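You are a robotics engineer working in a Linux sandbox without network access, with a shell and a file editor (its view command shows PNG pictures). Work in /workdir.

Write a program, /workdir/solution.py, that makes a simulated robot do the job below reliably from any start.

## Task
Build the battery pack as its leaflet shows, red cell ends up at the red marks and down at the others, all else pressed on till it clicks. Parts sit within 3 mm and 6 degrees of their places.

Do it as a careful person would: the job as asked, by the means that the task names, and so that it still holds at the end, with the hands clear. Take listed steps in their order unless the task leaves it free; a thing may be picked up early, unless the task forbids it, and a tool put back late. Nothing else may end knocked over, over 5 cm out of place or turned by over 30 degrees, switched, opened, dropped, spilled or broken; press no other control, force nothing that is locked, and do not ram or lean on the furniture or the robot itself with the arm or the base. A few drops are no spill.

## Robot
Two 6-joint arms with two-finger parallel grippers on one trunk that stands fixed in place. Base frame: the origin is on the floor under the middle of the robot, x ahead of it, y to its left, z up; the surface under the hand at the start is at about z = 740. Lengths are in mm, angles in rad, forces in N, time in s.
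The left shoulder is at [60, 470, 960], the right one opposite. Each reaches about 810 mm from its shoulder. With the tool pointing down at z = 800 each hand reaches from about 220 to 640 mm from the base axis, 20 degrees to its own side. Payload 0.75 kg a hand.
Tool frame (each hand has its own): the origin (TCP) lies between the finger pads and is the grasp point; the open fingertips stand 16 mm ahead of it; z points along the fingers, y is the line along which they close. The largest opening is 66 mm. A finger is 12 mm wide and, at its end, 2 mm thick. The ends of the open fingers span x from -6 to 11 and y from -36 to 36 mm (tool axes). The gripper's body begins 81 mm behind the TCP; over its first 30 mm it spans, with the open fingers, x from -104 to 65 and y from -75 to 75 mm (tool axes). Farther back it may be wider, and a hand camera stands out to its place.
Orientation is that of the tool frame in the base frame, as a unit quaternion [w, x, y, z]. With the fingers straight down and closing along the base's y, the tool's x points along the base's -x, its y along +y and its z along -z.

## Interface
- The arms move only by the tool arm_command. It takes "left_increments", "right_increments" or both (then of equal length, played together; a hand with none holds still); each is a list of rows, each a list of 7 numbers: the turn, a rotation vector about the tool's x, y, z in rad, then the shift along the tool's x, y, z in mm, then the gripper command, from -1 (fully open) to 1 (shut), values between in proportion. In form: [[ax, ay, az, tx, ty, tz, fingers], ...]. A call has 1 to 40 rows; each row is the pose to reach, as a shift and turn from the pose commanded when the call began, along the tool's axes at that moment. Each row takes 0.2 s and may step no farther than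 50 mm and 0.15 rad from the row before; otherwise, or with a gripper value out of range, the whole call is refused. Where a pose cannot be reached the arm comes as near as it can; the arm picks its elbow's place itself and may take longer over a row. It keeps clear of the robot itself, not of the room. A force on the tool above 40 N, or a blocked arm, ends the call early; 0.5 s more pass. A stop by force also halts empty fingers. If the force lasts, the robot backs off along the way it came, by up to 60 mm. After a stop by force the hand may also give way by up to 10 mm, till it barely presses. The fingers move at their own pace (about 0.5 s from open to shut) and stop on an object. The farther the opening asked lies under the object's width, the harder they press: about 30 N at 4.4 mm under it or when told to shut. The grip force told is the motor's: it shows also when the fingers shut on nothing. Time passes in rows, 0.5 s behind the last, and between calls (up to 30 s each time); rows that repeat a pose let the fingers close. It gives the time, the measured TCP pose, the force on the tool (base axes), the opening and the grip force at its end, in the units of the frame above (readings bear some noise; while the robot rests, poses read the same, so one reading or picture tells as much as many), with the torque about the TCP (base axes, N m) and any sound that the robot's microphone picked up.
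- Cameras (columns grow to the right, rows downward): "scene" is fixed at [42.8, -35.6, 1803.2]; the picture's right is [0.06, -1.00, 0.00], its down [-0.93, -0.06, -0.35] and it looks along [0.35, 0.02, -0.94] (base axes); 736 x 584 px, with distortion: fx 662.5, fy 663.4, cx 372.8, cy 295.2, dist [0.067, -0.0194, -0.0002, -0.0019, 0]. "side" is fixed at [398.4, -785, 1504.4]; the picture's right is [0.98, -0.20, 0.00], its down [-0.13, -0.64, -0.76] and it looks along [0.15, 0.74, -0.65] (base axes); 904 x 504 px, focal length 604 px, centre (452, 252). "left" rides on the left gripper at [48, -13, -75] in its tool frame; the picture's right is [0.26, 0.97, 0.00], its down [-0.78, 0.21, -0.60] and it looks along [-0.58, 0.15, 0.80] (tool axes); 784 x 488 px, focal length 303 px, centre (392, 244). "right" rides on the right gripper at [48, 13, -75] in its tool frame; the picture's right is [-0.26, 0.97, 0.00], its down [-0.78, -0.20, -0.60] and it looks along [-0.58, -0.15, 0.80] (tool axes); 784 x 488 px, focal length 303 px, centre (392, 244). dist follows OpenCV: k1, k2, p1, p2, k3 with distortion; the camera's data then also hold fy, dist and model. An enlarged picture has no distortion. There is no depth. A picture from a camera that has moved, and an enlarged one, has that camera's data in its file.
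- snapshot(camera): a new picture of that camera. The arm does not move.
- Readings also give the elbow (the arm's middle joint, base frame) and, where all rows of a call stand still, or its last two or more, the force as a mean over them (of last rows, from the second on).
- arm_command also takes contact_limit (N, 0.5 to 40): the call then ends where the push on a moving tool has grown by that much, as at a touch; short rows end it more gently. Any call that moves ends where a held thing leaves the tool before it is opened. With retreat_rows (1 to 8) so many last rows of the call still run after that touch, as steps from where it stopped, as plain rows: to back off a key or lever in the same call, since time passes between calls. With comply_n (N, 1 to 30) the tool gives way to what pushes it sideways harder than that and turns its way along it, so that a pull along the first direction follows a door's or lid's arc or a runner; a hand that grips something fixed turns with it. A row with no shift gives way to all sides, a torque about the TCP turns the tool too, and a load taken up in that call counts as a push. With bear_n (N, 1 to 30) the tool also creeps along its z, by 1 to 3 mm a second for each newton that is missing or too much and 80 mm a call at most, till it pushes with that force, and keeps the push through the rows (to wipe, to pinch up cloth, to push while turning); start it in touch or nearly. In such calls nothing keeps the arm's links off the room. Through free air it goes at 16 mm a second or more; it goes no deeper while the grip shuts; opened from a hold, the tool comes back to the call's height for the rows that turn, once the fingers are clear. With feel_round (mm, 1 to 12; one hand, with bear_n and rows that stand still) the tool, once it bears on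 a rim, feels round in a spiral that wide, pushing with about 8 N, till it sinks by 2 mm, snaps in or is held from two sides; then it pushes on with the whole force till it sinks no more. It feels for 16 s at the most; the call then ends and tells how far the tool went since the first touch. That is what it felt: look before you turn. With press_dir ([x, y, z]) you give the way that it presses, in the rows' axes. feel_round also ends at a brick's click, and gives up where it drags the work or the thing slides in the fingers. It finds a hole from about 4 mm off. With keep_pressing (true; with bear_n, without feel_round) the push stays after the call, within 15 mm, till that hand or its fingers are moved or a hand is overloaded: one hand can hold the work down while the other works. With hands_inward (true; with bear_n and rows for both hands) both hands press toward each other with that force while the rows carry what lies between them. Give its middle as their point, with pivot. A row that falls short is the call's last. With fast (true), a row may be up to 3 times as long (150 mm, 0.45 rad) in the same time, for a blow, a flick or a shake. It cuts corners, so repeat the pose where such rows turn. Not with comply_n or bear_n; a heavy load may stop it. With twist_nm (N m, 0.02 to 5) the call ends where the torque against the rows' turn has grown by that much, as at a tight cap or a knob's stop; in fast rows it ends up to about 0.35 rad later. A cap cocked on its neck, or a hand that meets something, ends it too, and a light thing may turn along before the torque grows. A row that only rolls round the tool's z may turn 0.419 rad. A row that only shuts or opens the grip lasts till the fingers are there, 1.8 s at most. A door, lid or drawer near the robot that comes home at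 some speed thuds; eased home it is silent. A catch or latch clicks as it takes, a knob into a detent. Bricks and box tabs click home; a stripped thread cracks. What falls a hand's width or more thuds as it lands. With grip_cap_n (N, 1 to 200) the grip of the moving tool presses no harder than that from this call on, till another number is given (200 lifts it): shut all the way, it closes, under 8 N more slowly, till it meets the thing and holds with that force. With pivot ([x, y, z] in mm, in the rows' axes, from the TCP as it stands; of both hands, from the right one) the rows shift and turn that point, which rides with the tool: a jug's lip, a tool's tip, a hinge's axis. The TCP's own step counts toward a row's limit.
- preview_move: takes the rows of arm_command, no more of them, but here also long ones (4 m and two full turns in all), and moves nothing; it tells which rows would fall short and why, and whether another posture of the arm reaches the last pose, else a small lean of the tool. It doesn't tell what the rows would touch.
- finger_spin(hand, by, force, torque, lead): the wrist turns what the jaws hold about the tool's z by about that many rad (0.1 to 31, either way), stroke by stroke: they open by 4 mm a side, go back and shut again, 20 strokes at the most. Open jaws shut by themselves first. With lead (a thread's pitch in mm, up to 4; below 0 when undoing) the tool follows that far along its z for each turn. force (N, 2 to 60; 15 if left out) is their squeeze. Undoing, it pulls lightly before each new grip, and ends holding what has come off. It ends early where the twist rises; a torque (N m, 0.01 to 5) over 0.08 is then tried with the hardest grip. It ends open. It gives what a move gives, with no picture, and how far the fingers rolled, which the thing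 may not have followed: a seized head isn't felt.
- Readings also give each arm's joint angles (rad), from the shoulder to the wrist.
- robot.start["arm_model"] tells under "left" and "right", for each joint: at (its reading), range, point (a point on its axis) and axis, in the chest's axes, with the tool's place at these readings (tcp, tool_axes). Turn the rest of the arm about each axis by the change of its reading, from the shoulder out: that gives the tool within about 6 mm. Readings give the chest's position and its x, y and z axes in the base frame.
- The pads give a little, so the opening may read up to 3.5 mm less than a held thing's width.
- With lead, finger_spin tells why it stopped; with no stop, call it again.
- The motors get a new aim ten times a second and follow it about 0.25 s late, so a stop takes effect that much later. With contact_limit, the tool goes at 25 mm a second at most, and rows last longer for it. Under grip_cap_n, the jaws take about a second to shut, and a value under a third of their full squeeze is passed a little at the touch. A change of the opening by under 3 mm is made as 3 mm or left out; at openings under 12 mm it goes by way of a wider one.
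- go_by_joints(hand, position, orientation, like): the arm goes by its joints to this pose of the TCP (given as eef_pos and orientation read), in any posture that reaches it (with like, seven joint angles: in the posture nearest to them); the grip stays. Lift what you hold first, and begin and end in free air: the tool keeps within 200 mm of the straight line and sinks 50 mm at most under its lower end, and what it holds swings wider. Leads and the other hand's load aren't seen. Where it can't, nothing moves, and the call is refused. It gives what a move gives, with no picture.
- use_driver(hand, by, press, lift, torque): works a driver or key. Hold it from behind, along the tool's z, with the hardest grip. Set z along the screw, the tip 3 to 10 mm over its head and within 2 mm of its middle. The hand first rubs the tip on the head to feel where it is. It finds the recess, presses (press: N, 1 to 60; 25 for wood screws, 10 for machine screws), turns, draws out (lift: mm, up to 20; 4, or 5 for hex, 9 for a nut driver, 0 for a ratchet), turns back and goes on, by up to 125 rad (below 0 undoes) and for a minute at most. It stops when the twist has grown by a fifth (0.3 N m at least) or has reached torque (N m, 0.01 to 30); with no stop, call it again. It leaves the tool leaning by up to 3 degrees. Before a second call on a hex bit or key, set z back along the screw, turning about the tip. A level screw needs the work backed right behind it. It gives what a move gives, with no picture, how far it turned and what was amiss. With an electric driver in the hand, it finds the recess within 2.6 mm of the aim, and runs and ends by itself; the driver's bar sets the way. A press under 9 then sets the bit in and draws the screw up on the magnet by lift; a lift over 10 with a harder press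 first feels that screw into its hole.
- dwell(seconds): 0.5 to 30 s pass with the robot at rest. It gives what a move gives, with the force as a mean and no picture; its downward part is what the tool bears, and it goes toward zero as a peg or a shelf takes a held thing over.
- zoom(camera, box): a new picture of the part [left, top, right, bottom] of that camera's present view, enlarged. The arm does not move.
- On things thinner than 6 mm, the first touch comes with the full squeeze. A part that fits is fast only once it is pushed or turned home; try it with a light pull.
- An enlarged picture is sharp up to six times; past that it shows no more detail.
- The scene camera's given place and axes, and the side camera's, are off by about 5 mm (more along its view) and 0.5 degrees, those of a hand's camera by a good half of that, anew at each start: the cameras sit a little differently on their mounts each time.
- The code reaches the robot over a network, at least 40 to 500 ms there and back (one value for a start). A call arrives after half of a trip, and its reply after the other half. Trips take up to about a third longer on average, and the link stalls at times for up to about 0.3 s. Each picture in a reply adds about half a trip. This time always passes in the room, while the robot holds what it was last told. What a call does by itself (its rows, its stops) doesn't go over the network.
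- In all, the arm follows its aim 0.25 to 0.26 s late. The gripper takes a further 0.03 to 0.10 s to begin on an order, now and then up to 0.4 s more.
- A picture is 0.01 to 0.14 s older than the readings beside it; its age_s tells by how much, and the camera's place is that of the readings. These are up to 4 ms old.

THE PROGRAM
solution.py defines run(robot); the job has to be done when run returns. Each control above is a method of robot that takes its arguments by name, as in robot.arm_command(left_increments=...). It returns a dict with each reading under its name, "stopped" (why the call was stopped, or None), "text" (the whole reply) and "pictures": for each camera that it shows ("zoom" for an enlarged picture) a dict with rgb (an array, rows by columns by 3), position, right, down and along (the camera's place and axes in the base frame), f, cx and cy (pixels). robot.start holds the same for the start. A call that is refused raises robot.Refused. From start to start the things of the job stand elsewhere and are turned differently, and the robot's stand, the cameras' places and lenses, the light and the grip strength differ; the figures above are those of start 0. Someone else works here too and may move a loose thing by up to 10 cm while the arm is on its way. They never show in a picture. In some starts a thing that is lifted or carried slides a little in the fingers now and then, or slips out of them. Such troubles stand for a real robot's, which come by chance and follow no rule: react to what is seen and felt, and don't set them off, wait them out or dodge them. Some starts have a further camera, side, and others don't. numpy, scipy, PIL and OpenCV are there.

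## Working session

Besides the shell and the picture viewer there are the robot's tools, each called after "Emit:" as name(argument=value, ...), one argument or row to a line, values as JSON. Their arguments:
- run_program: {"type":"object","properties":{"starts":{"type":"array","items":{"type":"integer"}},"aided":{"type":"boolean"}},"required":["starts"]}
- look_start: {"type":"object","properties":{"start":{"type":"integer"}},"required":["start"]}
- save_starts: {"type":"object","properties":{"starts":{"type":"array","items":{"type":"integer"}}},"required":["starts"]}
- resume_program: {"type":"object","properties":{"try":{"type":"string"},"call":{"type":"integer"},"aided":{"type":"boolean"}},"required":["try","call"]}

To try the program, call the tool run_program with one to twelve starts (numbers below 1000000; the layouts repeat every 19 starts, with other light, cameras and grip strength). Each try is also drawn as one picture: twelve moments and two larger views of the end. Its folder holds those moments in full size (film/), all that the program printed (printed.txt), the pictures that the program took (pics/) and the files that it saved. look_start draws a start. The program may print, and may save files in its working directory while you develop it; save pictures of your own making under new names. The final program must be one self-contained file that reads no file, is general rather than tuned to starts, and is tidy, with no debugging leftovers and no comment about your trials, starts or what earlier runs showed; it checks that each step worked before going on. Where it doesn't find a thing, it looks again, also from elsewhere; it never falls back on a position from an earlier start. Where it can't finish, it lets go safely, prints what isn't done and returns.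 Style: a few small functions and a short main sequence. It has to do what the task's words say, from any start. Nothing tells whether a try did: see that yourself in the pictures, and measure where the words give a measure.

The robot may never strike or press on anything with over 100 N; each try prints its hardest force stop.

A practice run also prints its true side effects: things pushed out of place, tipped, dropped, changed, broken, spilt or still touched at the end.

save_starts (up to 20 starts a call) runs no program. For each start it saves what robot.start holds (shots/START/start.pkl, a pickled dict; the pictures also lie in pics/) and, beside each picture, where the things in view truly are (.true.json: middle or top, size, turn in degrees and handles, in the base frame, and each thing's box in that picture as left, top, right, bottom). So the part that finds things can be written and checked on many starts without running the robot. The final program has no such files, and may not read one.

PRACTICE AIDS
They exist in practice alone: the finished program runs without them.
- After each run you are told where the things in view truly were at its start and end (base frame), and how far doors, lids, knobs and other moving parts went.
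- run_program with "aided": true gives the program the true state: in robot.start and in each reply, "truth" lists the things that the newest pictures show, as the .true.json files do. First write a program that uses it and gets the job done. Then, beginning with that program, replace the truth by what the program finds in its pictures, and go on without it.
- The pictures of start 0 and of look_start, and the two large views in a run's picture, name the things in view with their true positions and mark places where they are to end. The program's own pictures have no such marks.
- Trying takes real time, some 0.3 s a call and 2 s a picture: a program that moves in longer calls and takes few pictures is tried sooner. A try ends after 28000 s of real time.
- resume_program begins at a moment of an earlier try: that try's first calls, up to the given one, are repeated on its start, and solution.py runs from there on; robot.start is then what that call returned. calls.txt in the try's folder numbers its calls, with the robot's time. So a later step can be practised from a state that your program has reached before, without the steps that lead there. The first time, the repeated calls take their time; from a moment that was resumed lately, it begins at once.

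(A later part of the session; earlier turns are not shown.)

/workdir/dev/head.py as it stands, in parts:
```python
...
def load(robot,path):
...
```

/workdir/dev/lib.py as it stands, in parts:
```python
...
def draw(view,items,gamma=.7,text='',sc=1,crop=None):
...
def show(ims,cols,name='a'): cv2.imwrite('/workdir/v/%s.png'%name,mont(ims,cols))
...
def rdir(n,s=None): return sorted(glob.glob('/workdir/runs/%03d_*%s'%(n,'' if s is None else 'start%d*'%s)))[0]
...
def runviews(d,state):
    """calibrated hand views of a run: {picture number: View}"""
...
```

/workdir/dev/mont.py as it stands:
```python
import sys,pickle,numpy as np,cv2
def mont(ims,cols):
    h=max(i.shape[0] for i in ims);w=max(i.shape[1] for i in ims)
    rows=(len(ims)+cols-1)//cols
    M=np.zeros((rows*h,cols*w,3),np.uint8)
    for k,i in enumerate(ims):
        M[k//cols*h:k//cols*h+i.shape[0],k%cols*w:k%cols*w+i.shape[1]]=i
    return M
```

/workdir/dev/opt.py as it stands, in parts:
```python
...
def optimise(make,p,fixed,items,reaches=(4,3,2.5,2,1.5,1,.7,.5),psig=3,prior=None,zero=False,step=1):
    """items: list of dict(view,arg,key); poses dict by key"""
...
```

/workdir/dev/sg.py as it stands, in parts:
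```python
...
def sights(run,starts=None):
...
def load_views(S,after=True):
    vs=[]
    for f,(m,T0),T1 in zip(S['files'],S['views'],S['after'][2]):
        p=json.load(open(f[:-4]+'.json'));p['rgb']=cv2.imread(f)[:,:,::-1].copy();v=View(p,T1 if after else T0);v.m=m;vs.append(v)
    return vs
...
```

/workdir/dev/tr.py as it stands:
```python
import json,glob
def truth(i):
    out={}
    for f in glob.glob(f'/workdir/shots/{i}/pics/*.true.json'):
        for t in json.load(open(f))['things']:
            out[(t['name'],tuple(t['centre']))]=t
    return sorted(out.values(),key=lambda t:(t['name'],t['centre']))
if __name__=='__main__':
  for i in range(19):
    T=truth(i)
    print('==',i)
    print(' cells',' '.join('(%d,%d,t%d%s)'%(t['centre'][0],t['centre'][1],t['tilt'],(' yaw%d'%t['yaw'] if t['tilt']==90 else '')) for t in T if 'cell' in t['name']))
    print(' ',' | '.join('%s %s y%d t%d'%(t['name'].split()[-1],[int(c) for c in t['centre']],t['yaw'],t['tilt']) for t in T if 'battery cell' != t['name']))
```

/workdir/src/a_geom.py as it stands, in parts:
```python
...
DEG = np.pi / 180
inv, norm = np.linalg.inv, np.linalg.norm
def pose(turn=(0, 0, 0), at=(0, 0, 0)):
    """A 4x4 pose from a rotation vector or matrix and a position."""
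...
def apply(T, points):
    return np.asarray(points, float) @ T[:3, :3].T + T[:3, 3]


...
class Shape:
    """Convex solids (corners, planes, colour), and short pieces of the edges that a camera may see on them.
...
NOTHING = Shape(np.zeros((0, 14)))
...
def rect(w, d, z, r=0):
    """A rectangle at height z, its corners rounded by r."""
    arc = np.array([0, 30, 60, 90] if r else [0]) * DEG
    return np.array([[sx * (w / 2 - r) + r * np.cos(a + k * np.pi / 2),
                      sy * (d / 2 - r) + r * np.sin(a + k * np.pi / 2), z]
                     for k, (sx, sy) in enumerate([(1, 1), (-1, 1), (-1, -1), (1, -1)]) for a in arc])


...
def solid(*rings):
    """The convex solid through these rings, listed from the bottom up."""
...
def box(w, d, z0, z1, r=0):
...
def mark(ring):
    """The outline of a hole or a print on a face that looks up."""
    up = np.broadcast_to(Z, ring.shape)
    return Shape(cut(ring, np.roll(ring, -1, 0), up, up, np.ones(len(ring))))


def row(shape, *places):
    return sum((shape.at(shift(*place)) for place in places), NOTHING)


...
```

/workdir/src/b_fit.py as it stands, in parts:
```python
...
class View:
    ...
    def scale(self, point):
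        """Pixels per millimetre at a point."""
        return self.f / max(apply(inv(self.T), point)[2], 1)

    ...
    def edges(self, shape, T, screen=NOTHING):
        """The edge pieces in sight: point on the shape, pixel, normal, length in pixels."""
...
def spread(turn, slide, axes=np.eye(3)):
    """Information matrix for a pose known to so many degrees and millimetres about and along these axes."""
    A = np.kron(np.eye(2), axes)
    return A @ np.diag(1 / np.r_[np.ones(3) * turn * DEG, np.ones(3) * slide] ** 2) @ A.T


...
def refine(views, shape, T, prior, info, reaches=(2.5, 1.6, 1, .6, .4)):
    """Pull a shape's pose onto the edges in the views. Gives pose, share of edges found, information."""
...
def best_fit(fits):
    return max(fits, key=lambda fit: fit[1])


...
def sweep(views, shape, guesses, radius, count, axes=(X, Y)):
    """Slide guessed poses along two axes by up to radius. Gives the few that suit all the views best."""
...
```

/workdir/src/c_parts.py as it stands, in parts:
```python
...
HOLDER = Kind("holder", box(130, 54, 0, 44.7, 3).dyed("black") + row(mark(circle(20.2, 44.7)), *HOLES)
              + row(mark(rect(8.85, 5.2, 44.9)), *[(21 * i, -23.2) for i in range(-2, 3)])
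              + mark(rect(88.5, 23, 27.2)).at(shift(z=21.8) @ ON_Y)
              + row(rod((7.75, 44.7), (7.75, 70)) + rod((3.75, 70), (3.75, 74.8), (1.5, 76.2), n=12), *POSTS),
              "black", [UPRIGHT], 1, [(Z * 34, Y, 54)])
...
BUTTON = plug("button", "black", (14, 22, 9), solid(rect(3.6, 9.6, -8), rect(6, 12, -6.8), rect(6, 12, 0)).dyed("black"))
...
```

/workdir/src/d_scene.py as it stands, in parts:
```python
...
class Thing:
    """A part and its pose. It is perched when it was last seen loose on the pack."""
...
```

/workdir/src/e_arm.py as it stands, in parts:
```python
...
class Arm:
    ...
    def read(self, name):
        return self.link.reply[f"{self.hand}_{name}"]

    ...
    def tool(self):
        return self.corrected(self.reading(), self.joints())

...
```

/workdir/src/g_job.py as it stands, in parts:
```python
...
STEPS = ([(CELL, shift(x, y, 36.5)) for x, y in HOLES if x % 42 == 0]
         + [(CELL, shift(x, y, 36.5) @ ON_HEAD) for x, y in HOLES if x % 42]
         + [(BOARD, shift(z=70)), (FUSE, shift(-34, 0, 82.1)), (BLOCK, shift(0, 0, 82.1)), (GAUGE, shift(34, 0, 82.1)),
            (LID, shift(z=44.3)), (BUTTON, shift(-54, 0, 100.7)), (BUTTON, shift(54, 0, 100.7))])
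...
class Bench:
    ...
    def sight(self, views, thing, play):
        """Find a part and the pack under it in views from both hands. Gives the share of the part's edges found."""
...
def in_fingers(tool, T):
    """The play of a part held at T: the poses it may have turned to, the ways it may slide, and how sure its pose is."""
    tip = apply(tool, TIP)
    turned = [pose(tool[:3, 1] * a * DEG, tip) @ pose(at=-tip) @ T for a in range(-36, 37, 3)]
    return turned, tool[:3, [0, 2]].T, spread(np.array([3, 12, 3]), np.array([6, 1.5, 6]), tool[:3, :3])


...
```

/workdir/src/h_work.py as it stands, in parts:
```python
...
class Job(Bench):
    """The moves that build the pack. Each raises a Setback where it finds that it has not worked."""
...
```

View /workdir/v/a.png

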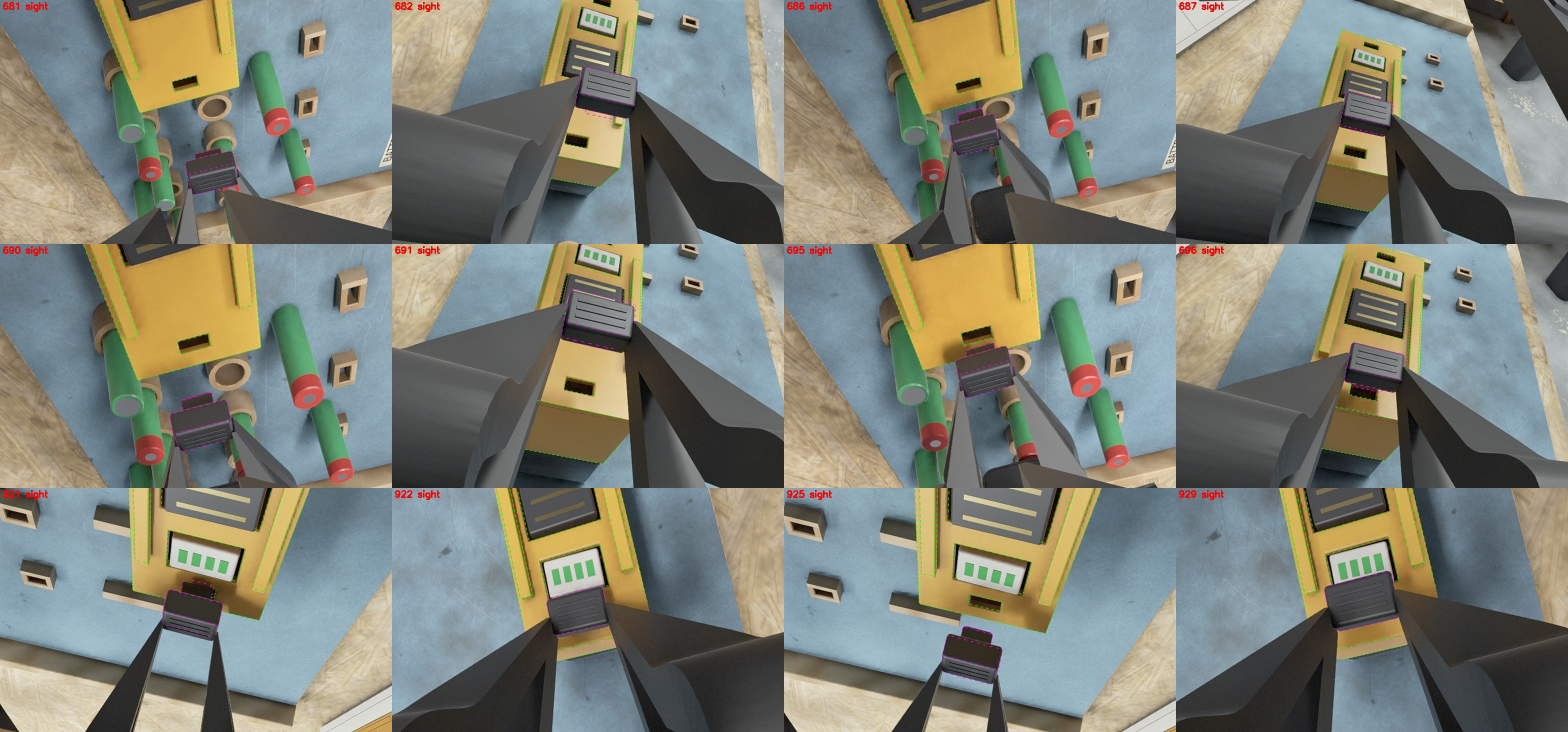

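```bash
cd /workdir/dev && cat > s2.py <<'E'
from lib import *
d=rdir(29,35);st=sorted(glob.glob(d+'/state*.pkl'))[0];V=runviews(d,st);ims=[]
for m in (682,691,696,922,929,889,966+1):
    try: S=pickle.load(open(d+'/sight%d.pkl'%m,'rb'))
    except Exception as e: print(e);continue
    T=S['after'][0]
    for (k,_),C in zip(S['views'],S['after'][2]):
        v=V[k];v.T=C;c=apply(T,BUTTON.middle);sc=11/v.scale(c)
        ims.append(draw(v,[],.55,str(k),sc,(c,190)))
show(ims[:12],4)
E
python s2.py
```

```text
(no output)
```

View /workdir/v/a.png

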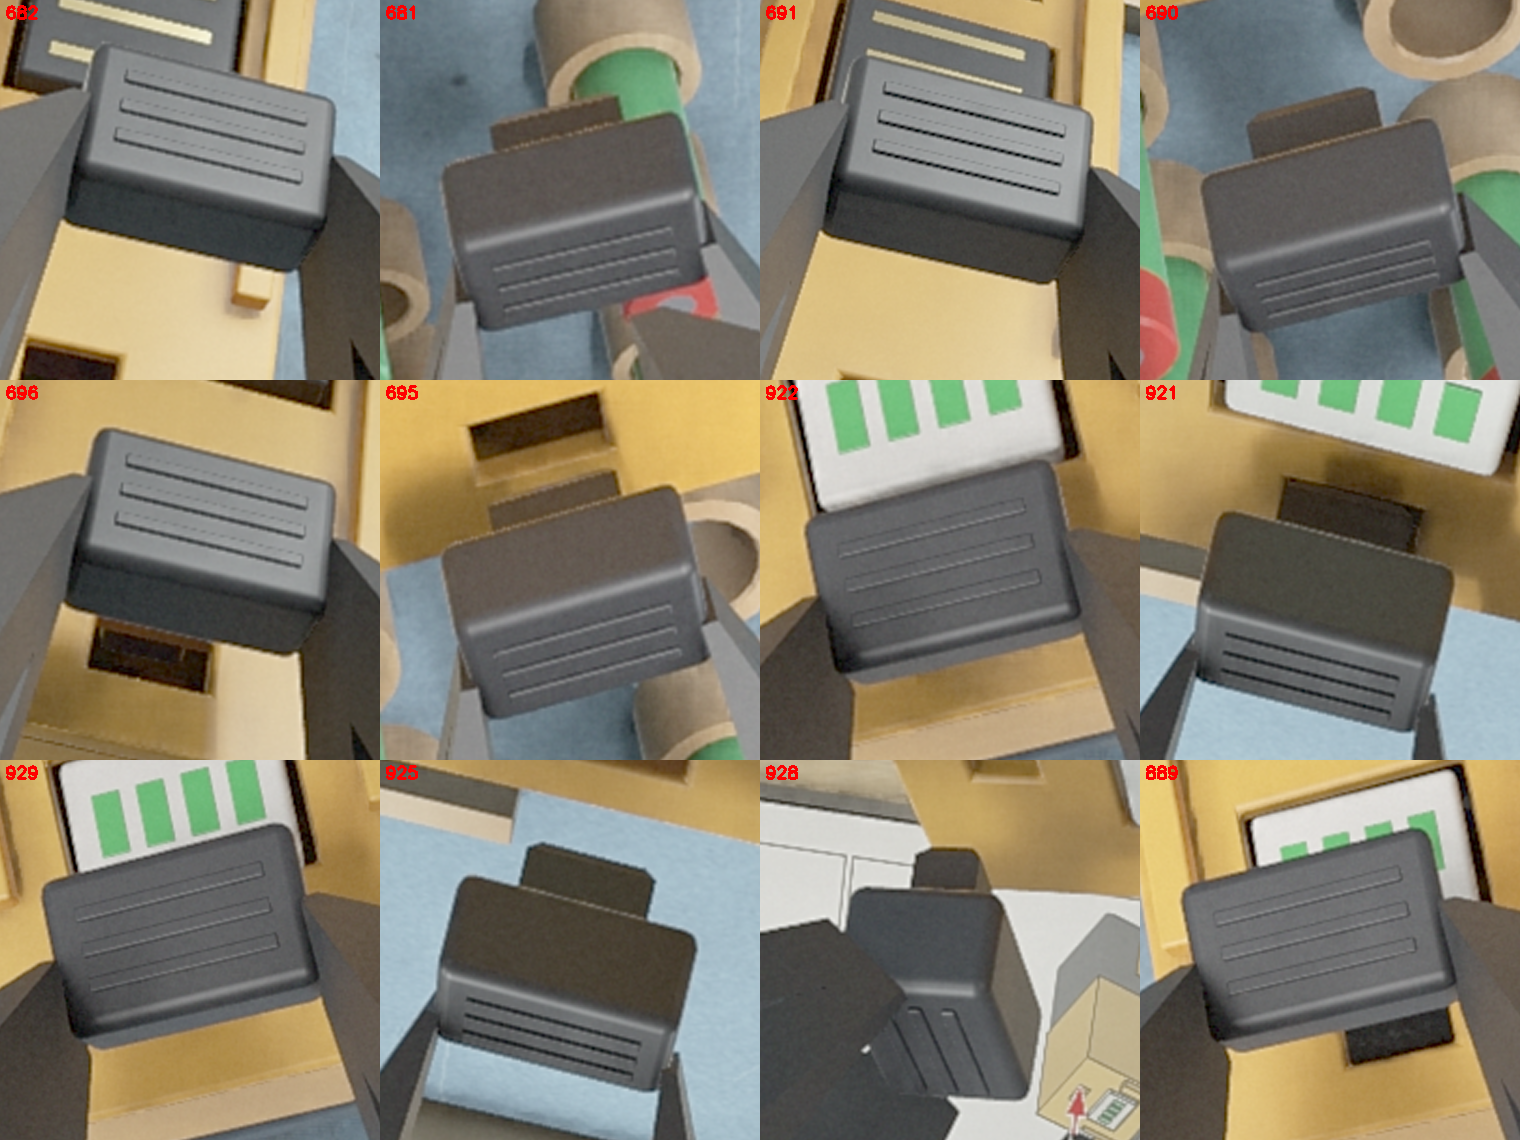

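```bash
cd /workdir/dev && cat opt.py | head -50; cat r3.py
```

```text
from par import *
import kin
from scipy.spatial import cKDTree
COUNTS=None;POS=0
def cut2(a,b,n1,n2,crisp):
    global POS
    length=norm(b-a,axis=1)
    if POS>=len(COUNTS): COUNTS.append(np.ceil(length/2.513).astype(int))
    count=COUNTS[POS];POS+=1
    i=np.repeat(np.arange(len(a)),count);t=np.concatenate([(np.arange(n)+.5)/n for n in count])[:,None]
    return np.c_[a[i]+t*(b-a)[i],unit(b-a)[i],n1[i],n2[i],length[i]/count[i],crisp[i]]
cut0=lib.cut
def frozen(f,reset=False):
    global POS,COUNTS
    if reset: COUNTS=[]
    POS=0;lib.cut=cut2;r=f();lib.cut=cut0;return r
def optimise(make,p,fixed,items,reaches=(4,3,2.5,2,1.5,1,.7,.5),psig=3,prior=None,zero=False,step=1):
    """items: list of dict(view,arg,key); poses dict by key"""
    items,poses=items;keys=list(poses);names=[k for k in p if k not in fixed];p=dict(p);p0=dict(p);prior0={k:np.eye(4) for k in poses} if zero else dict(poses)
    for reach in reaches:
        frozen(lambda:make(p,items[0]['arg']),True)
        cache={}
        for a in {it['arg'] for it in items}:
            s=frozen(lambda:make(p,a));cache[a]=(s,[(frozen(lambda:make({**p,k:p[k]+1e-3},a)).edges[:,:3]-s.edges[:,:3])/1e-3 for k in names])
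        n=len(names)+6*len(keys);H=np.zeros((n,n));g=np.zeros(n);qs=[]
        for it in items:
            v=it['view'];s,dP=cache[it['arg']];T=poses[it['key']]
            pts,uv,nr,l=v.edges(s,T)
            if len(pts)<5: continue
            idx=cKDTree(s.edges[:,:3]).query(pts)[1];sc=v.scale(apply(T,pts.mean(0)));px=max(reach*sc,2.5)
            off,cl=v.nearest_edge(uv,nr,l,px);loc=inv(v.T)@T;q=apply(loc,pts)
            grad=np.c_[nr,-(nr*q[:,:2]).sum(1)/q[:,2]]*v.f/q[:,2:]@loc[:3,:3]
            J=np.zeros((len(pts),n));k=len(names)+6*keys.index(it['key'])
            J[:,k:k+6]=np.c_[np.cross(pts,grad),grad]
            for j,d in enumerate(dP): J[:,j]=(d[idx]*grad).sum(1)
            w=cl*l/sc/5/(.4+.1*sc)**2/(1+(off/(.5*px))**2)**2
            H+=J.T@(J*w[:,None]);g+=J.T@(off*w);qs.append((cl*l*np.exp(-(off/(.8+.2*sc))**2)).sum()/l.sum())
        m=len(names);H[:m,:m]+=np.eye(m)/psig**2;g[:m]-=np.array([p[k]-p0[k] for k in names])/psig**2
        for i,k in enumerate(keys):
            I=spread(6,20) if prior is None else prior;sl=slice(m+6*i,m+6*i+6);H[sl,sl]+=I;g[sl]-=I@twist(inv(prior0[k])@poses[k])
        x=np.linalg.solve(H,g);x/=max(1,abs(x[:m]).max()/step)
        for j,k in enumerate(names): p[k]+=x[j]
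        for i,k in enumerate(keys): poses[k]=poses[k]@untwist(x[m+6*i:m+6*i+6])
    sd=np.sqrt(np.diag(np.linalg.inv(H)))
    print(' '.join('%s=%.2f(%.2f)'%(k,p[k],sd[j]) for j,k in enumerate(names)));print(np.round(qs,2))
    return p,poses
def fingers(p,w):
    g=type('P',(),p);s=NOTHING
    for sg,x0,x1,x2,x3 in((1,g.a0,g.a1,g.a2,g.a3),(-1,g.a0,g.a1,g.a2,g.a3)):
        def r(xa,xb,ya,yb,z): return rect(xb-xa,yb-ya,z)+[(xa+xb)/2,sg*(w/2+(ya+yb)/2),0]
from sg import *
run=int(sys.argv[1]);Ss=sights(run,[int(a) for a in sys.argv[2].split(',')]);VV={}
sel=eval(sys.argv[3]) if len(sys.argv)>3 else (lambda S:True)
ims=[]
for S in Ss:
    if not sel(S): continue
    if S['s'] not in VV: VV[S['s']]=runviews(S['d'],S['state'])
    vs=load_views(S,False)
    for v in vs: v.fingers=VV[S['s']][v.m].screen
    tool=VV[S['s']][S['m']].tool;w=[w for T,w in S['hands'] if norm(T[:3,3]-tool[:3,3])<5][0]
    job=Job.__new__(Job);job.holder=Thing(HOLDER,S['holder']);job.built=built(S,S['holder']);th=Thing(KINDS[S['kind']],S['T']);job.loose=[th]
    held=len(S['args'][0])==11 if len(S['args'])>1 else len(S['args'][0][0])>12
    t0=time.time();q=job.sight(vs,th,in_fingers(tool,th.T) if held else in_seat(th.T))
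    k=[57,57,57,1,1,1];rel=inv(job.holder.T)@th.T;old=inv(S['after'][1])@S['after'][0]
    print(S['s'],S['m'],S['kind'][:4],'H' if held else 'C','q%.2f'%q,'moved',(between(S['T'],th.T,th.kind.middle)*k).round(1),'vs old',(between(old,rel,th.kind.middle)*k).round(1),'%.1fs'%(time.time()-t0))
    job.screen(vs,job.things(th))
    ims+=[draw(v,[(th.kind.shape,th.T)],sc=.5,text=str(v.m)) for v in vs[:2]]
show(ims[:12],4)
```

```bash
cd /workdir/dev && cat sg.py; cat > s3.py <<'E'
from opt import *
from lib import *
import opt
items=[];poses={}
# grip-consistent: each view is fitted with its own pose
for run,s in((29,35),(29,50),(28,50),(28,35)):
    d=rdir(run,s);st=sorted(glob.glob(d+'/state*.pkl'))[0];V=runviews(d,st)
    for f in sorted(glob.glob(d+'/sight*.pkl')):
        S=pickle.load(open(f,'rb'))
        if S['kind']!='button': continue
        held=len(S['args'][0][0])>12
        if not held: continue
        key=(run,s,S['views'][0][0]);poses[key]=S['after'][0]
        for i,((k,_),C) in enumerate(zip(S['views'],S['after'][2])):
            v=V[k];v.T=C;v.screen=V[S['views'][0][0]].fingers
            items.append(dict(view=v,arg=0,key=key))
print(len(poses),len(items))
def make(p,a):
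    g=type('P',(),p)
    return lib.box(g.w,g.d,0,g.h,g.r)+lib.row(lib.box(g.rw,g.rl,g.h-.5,g.h+g.rh),(-g.ra,),(0,),(g.ra,))+lib.solid(lib.rect(g.sw-2*g.c,g.sd-2*g.c,-g.sl),lib.rect(g.sw,g.sd,-g.sl+g.c),lib.rect(g.sw,g.sd,0))
p=dict(w=14,d=22,h=9,r=1.5,rw=1,rl=16,rh=.3,ra=3,sw=6,sd=12,c=1.2,sl=8)
# best start tilt for each pose
sh=make(p,0)
for key in poses:
    vs=[it['view'] for it in items if it['key']==key];T=poses[key];mid=apply(T,BUTTON.middle);y=vs[0].tool[:3,1]
    G=[pose(y*a*DEG,mid)@pose(at=-mid)@T for a in(-10,-5,0,5,10)]
    poses[key]=best_fit(refine(vs,sh,g,g,spread(6,3),(1.5,1,.6,.4)) for g in G)[0]
p,poses=optimise(make,p,['d'],(items,poses),reaches=(1,1,.7,.7,.5,.5,.4,.4),psig=1,step=.4)
sh=make(p,0);ims=[]
for it in items[::7][:12]:
    v=it['view'];T=poses[it['key']];c=apply(T,BUTTON.middle);ims.append(draw(v,[(sh,T)],.55,str(v.m),11/v.scale(c),(c,190)))
show(ims,4)
E
python s3.py
```

```text
from opt import *
def sights(run,starts=None):
    out=[]
    for d in sorted(glob.glob('/workdir/runs/%03d_*'%run)):
        s=int(d.split('start')[1].split('_')[0])
        if starts and s not in starts: continue
        Zs=zooms(d);states={int(f.split('state')[1][:-4]):f for f in glob.glob(d+'/state*.pkl')};L=pickle.load(open(d+'/log.pkl','rb'));n_of={l[4]:l[0] for l in L}
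        for f in sorted(glob.glob(d+'/sight*.pkl'),key=lambda f:int(f.split('sight')[1][:-4])):
            S=pickle.load(open(f,'rb'));S['d']=d;S['s']=s;S['m']=S['views'][0][0];S['files']=[Zs[m] for m,_ in S['views']]
            S['state']=states[max(n for n in states if n<=n_of[S['m']])];out.append(S)
    return out
def load_views(S,after=True):
    vs=[]
    for f,(m,T0),T1 in zip(S['files'],S['views'],S['after'][2]):
        p=json.load(open(f[:-4]+'.json'));p['rgb']=cv2.imread(f)[:,:,::-1].copy();v=View(p,T1 if after else T0);v.m=m;vs.append(v)
    return vs
def hands(S): return sum((lib.fingers(w).at(T) for T,w in S['hands']),NOTHING)
def built(S,H): return [Thing(k,H@seat) for k,seat in STEPS[:S['n']]]
def items_for(Ss,kind,as_base=False):
    items=[];poses={}
    for S in Ss:
        H=S['after'][1];things=[Thing(HOLDER,H)]+built(S,H)+[Thing(KINDS[S['kind']],S['after'][0])]
        mine=[t for t in (things if as_base else things[-1:]) if t.kind is kind]
        if not mine: continue
        for v in load_views(S):
            v.screen=hands(S)+shapes(t for t in things if t is not mine[-1]);items.append(dict(view=v,arg=0,key=(S['s'],S['m'])))
        poses[S['s'],S['m']]=mine[-1].T
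    return items,poses
def G(p): return type('P',(),p)
def crops(items,poses,s,idx,r=130,sc=1.5,cols=5):
    show([draw(items[i]['view'],[(s,poses[items[i]['key']])],sc=sc,crop=(apply(poses[items[i]['key']],s.corners().mean(0)),r),text=str(items[i]['view'].m)) for i in idx],cols)
36 78
w=14.06(0.04) h=9.79(0.05) r=1.46(0.06) rw=0.69(0.02) rl=15.92(0.11) rh=0.05(0.03) ra=3.00(0.01) sw=5.70(0.08) sd=11.86(0.06) c=0.18(0.10) sl=6.61(0.09)
[0.72 0.74 0.81 0.72 0.83 0.79 0.7  0.8  0.79 0.8  0.59 0.7  0.22 0.79 0.19 0.8  0.73 0.76 0.84 0.7  0.8  0.8  0.75 0.8  0.79 0.77 0.72 0.79 0.42 0.79 0.54 0.65 0.77 0.72 0.86 0.71 0.79 0.69 0.85
 0.63 0.68 0.68 0.82 0.49 0.68 0.67 0.67 0.73 0.85 0.75 0.85 0.75 0.75 0.83 0.74 0.86 0.75 0.74 0.62 0.67 0.78 0.39 0.58 0.75 0.8  0.52 0.61 0.54 0.79 0.41 0.79 0.5  0.68 0.61 0.46]
```

View /workdir/v/a.png

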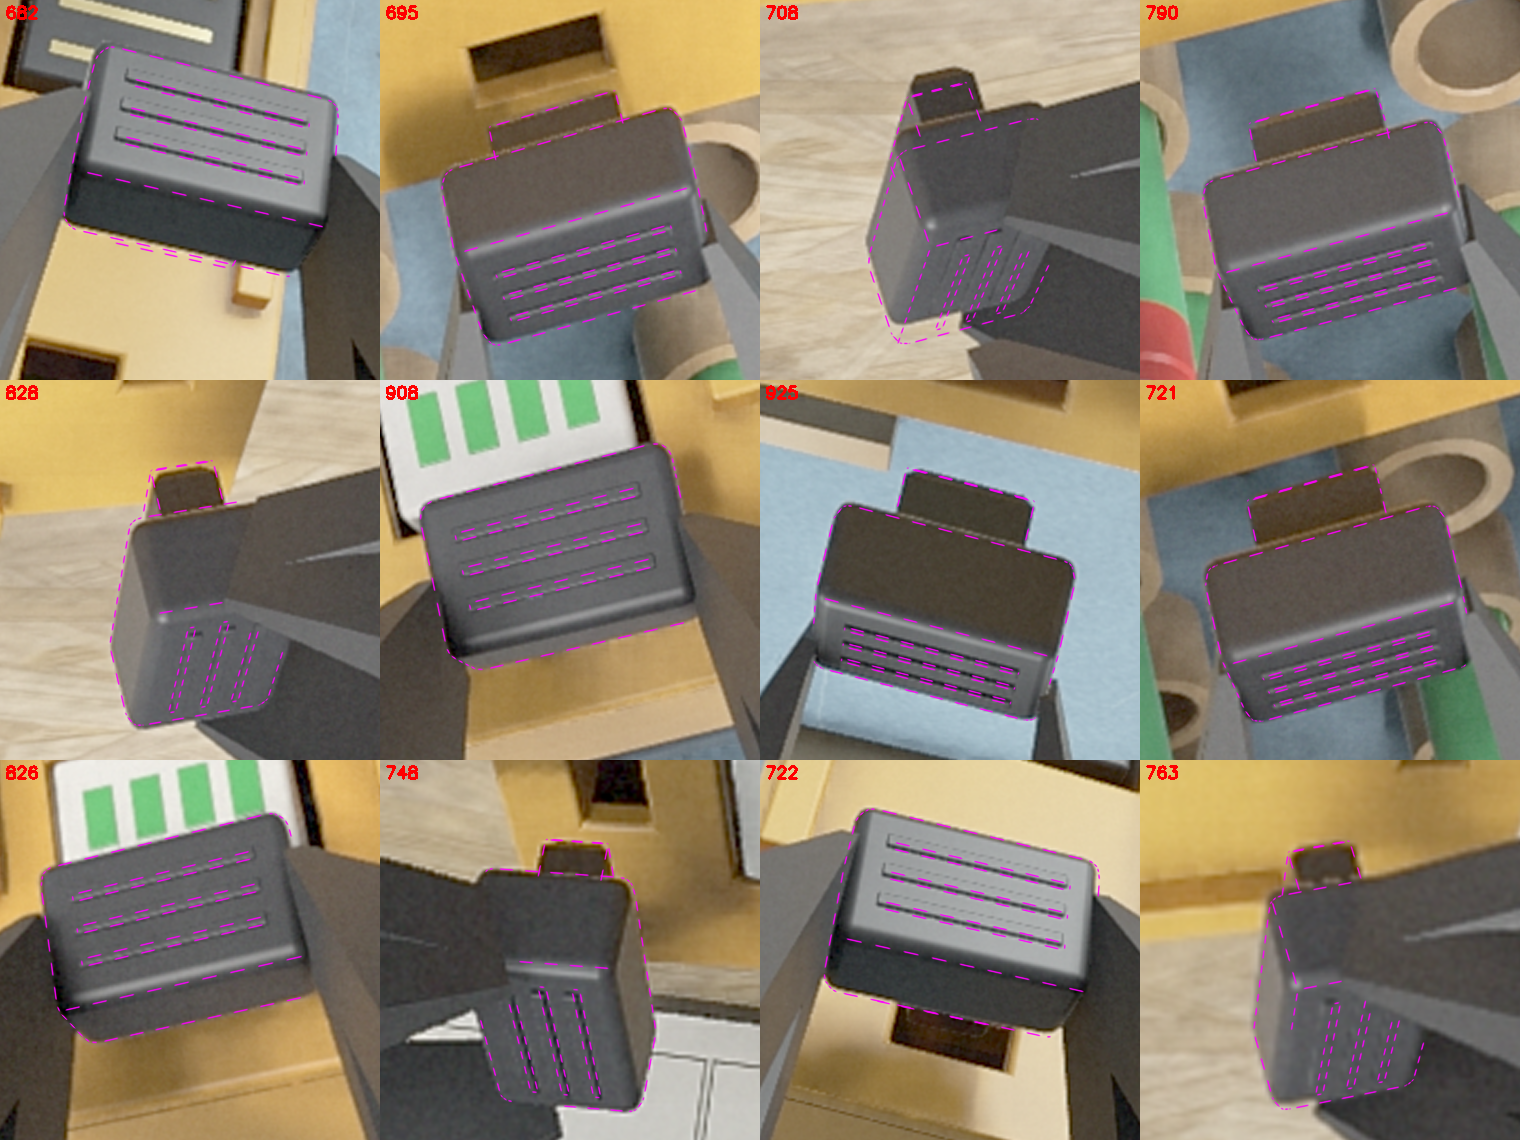

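```bash
cd /workdir/dev && python - <<'E'
from tr import truth
for s in (0,1,2,13):
  for t in truth(s):
    if 'cell' not in t['name']: print(s,t['name'],t.get('size'),t['centre'])
E
python - <<'E'
s=open('s3.py').read()
s=s.replace("items.append(dict(view=v,arg=0,key=key))","items.append(dict(view=v,arg=0,key=(run,s,k)));poses[run,s,k]=S['after'][0];v.y=V[S['views'][0][0]].tool[:3,1]")
s=s.replace("key=(run,s,S['views'][0][0]);poses[key]=S['after'][0]","pass").replace("y=vs[0].tool[:3,1]","y=vs[0].y")
s=s.replace("h=9,r=1.5,rw=1,rl=16,rh=.3","h=10,r=1.5,rw=1,rl=16,rh=.3").replace("c=1.2,sl=8","c=1,sl=7.5").replace("['d']","['d','w','ra']")
s=s.replace("poses[key]=best_fit(refine(vs,sh,g,g,spread(6,3),(1.5,1,.6,.4)) for g in G)[0]","poses[key]=best_fit(refine(vs,sh,g,g,spread(6,3),(1.5,1,.6,.4)) for g in G+sweep(vs,sh,G,4,3,vs[0].T[:3,:2].T))[0]")
open('s3.py','w').write(s)
E
python s3.py
```

```text
0 battery lid [130.0, 54.0, 60.0] [467.0, -336.0, 781.0]
0 blade fuse [19.0, 10.0, 21.0] [605.0, -8.0, 756.0]
0 charge gauge [16.0, 24.0, 28.0] [618.0, 199.0, 759.0]
0 protection board [122.0, 44.0, 12.0] [466.0, -220.0, 767.0]
0 release button [14.0, 22.0, 17.0] [327.0, 94.0, 758.0]
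0 terminal block [26.0, 30.0, 29.0] [313.0, 50.0, 765.0]
1 battery lid [130.0, 54.0, 60.0] [561.0, -220.0, 781.0]
1 blade fuse [19.0, 10.0, 21.0] [280.0, 21.0, 745.0]
1 charge gauge [16.0, 24.0, 28.0] [391.0, -2.0, 759.0]
1 protection board [122.0, 44.0, 12.0] [466.0, -220.0, 767.0]
1 release button [14.0, 22.0, 17.0] [572.0, 31.0, 758.0]
1 terminal block [26.0, 30.0, 29.0] [381.0, -144.0, 765.0]
2 battery lid [130.0, 54.0, 60.0] [351.0, -334.0, 781.0]
2 blade fuse [19.0, 10.0, 21.0] [590.0, 248.0, 756.0]
2 charge gauge [16.0, 24.0, 28.0] [350.0, 251.0, 759.0]
2 protection board [122.0, 44.0, 12.0] [466.0, -220.0, 767.0]
2 release button [14.0, 22.0, 17.0] [586.0, -17.0, 758.0]
2 terminal block [26.0, 30.0, 29.0] [353.0, 50.0, 765.0]
13 battery lid [130.0, 54.0, 60.0] [582.0, -187.0, 781.0]
13 blade fuse [19.0, 10.0, 21.0] [311.0, -29.0, 756.0]
13 charge gauge [16.0, 24.0, 28.0] [354.0, -64.0, 759.0]
13 protection board [122.0, 44.0, 12.0] [466.0, -220.0, 767.0]
13 release button [14.0, 22.0, 17.0] [279.0, 18.0, 749.0]
13 terminal block [26.0, 30.0, 29.0] [599.0, 45.0, 765.0]
78 78
h=9.26(0.06) r=0.61(0.07) rw=0.72(0.02) rl=16.31(0.07) rh=0.66(0.03) sw=6.01(0.07) sd=12.10(0.07) c=0.06(0.10) sl=7.02(0.10)
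[0.85 0.78 0.87 0.72 0.89 0.81 0.87 0.82 0.88 0.84 0.89 0.82 0.59 0.88 0.58 0.83 0.84 0.8  0.88 0.72 0.85 0.82 0.88 0.84 0.85 0.82 0.89 0.83 0.56 0.84 0.55 0.6  0.79 0.62 0.82 0.57 0.73 0.68 0.77
 0.67 0.76 0.7  0.77 0.78 0.65 0.75 0.78 0.8  0.75 0.78 0.74 0.78 0.74 0.75 0.69 0.81 0.7  0.74 0.72 0.83 0.8  0.41 0.64 0.76 0.86 0.6  0.87 0.54 0.86 0.61 0.86 0.53 0.41 0.72 0.65 0.54]
```

View /workdir/v/a.png

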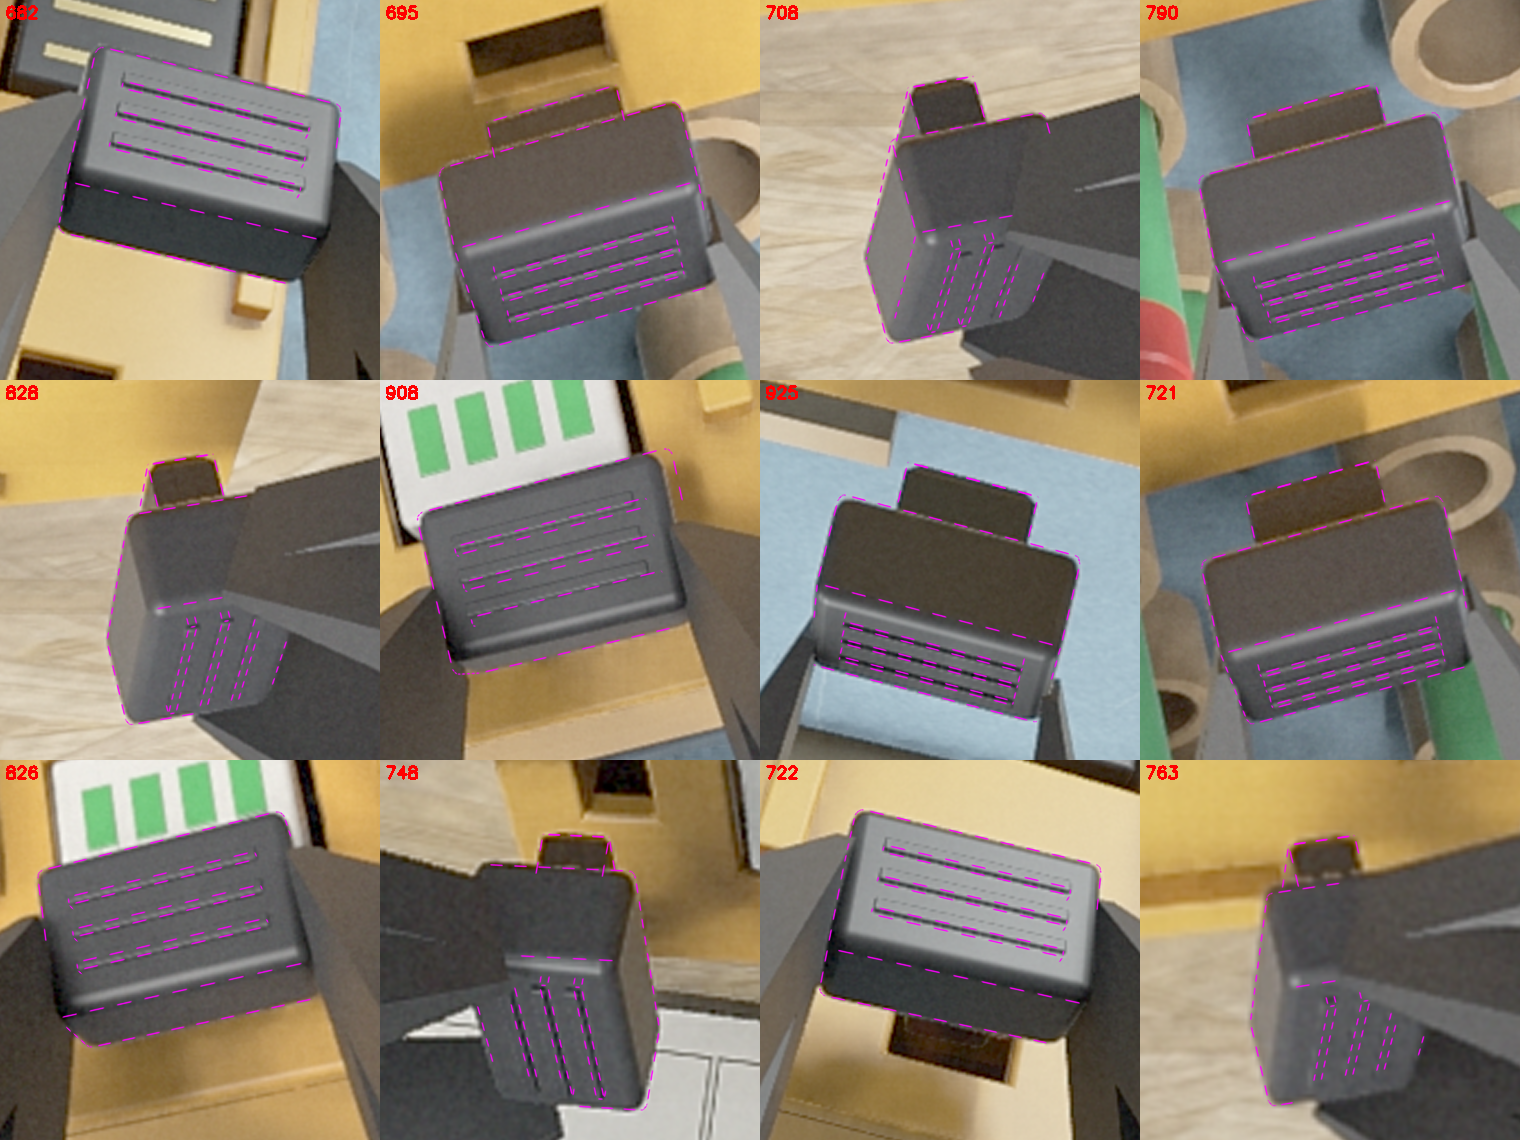

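```bash
cd /workdir/dev && cat > s4.py <<'E'
from sg import *
import lib
def model(h,sl,r,c,ribs,crease=True):
    stem=lib.solid(rect(6-2*c,12-2*c,-sl),rect(6,12,c-sl),rect(6,12,0));body=lib.box(14,22,0,h,r)
    if not crease: body=Shape(body.edges[body.edges[:,13]<2],body.solids)
    return body+stem+(lib.row(lib.mark(rect(1,16,h+.2)),(-3,),(0,),(3,)) if ribs else NOTHING)
Ms=dict(old=model(9,8,1,1.2,0),a=model(10,7,1.5,1,1),b=model(10,7,1.5,1,1,0),c=model(10,7,2,1,1,0),d=model(10,7,1,1,1,0),e=model(10,7,1.5,1,0,0))
name=sys.argv[1:];VV={}
Ss=[S for S in sights(29,[35,50]) if S['kind']=='button' and len(S['args'][0][0])>12]
for nm in name:
  BUTTON.shape=Ms[nm];out=[];qs=[]
  for S in Ss:
    if S['s'] not in VV: VV[S['s']]=runviews(S['d'],S['state'])
    vs=load_views(S,False)
    for v in vs: v.fingers=VV[S['s']][v.m].fingers;v.gripper=VV[S['s']][v.m].gripper
    tool=VV[S['s']][S['m']].tool
    job=Job.__new__(Job);job.holder=Thing(HOLDER,S['holder']);st=STEPS[:1]+STEPS[10:];job.built=[Thing(k,S['holder']@seat) for k,seat in st[:S['n']]];th=Thing(BUTTON,S['T']);job.loose=[th]
    q=job.sight(vs,th,in_fingers(tool,th.T));rel=inv(tool)@th.T;qs.append(q)
    out.append('%d:%.0f%s'%(S['m'],np.degrees(np.arctan2(rel[0,2],-rel[2,2])),'*'*(len(vs)>2)))
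  print(nm,'q%.3f'%np.mean(qs),' '.join(out),flush=True)
E
(python s4.py old a b > o1 2>&1 &); python s4.py c d e > o2 2>&1; sleep 3; cat o1 o2
```

```text
old q0.592 682:69 687:64 691:64 696:68 700:63 707:59* 712:64* 781:69 787:64 791:64 795:63 812:62 829:58* 837:66 889:35 892:38 908:37 912:37 922:21 929:39* 946:42 718:47 722:47 729:47 815:55 819:55 826:55
a q0.559 682:60 687:60 691:60 696:64 700:63 707:60* 712:64* 781:60 787:65 791:59 795:64 812:62 829:63* 837:60 889:36 892:38 908:41 912:38 922:41 929:40* 946:41 718:43 722:43 729:48 815:52 819:51 826:52
b q0.554 682:57 687:60 691:62 696:66 700:62 707:63* 712:62* 781:54 787:63 791:62 795:62 812:63 829:62* 837:60 889:33 892:37 908:38 912:40 922:41 929:39* 946:39 718:45 722:45 729:45 815:51 819:50 826:52
c q0.534 682:58 687:59 691:63 696:66 700:62 707:61* 712:62* 781:53 787:38 791:62 795:64 812:62 829:61* 837:60 889:33 892:38 908:61 912:38 922:62 929:39* 946:40 718:46 722:46 729:45 815:50 819:51 826:52
d q0.544 682:56 687:60 691:61 696:64 700:62 707:62* 712:62* 781:61 787:62 791:61 795:61 812:61 829:61* 837:60 889:32 892:37 908:32 912:40 922:40 929:38* 946:40 718:44 722:44 729:44 815:52 819:49 826:52
e q0.673 682:60 687:60 691:60 696:66 700:60 707:61* 712:64* 781:60 787:60 791:60 795:62 812:63 829:60* 837:62 889:41 892:38 908:41 912:38 922:41 929:38* 946:41 718:48 722:48 729:48 815:51 819:52 826:52
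```

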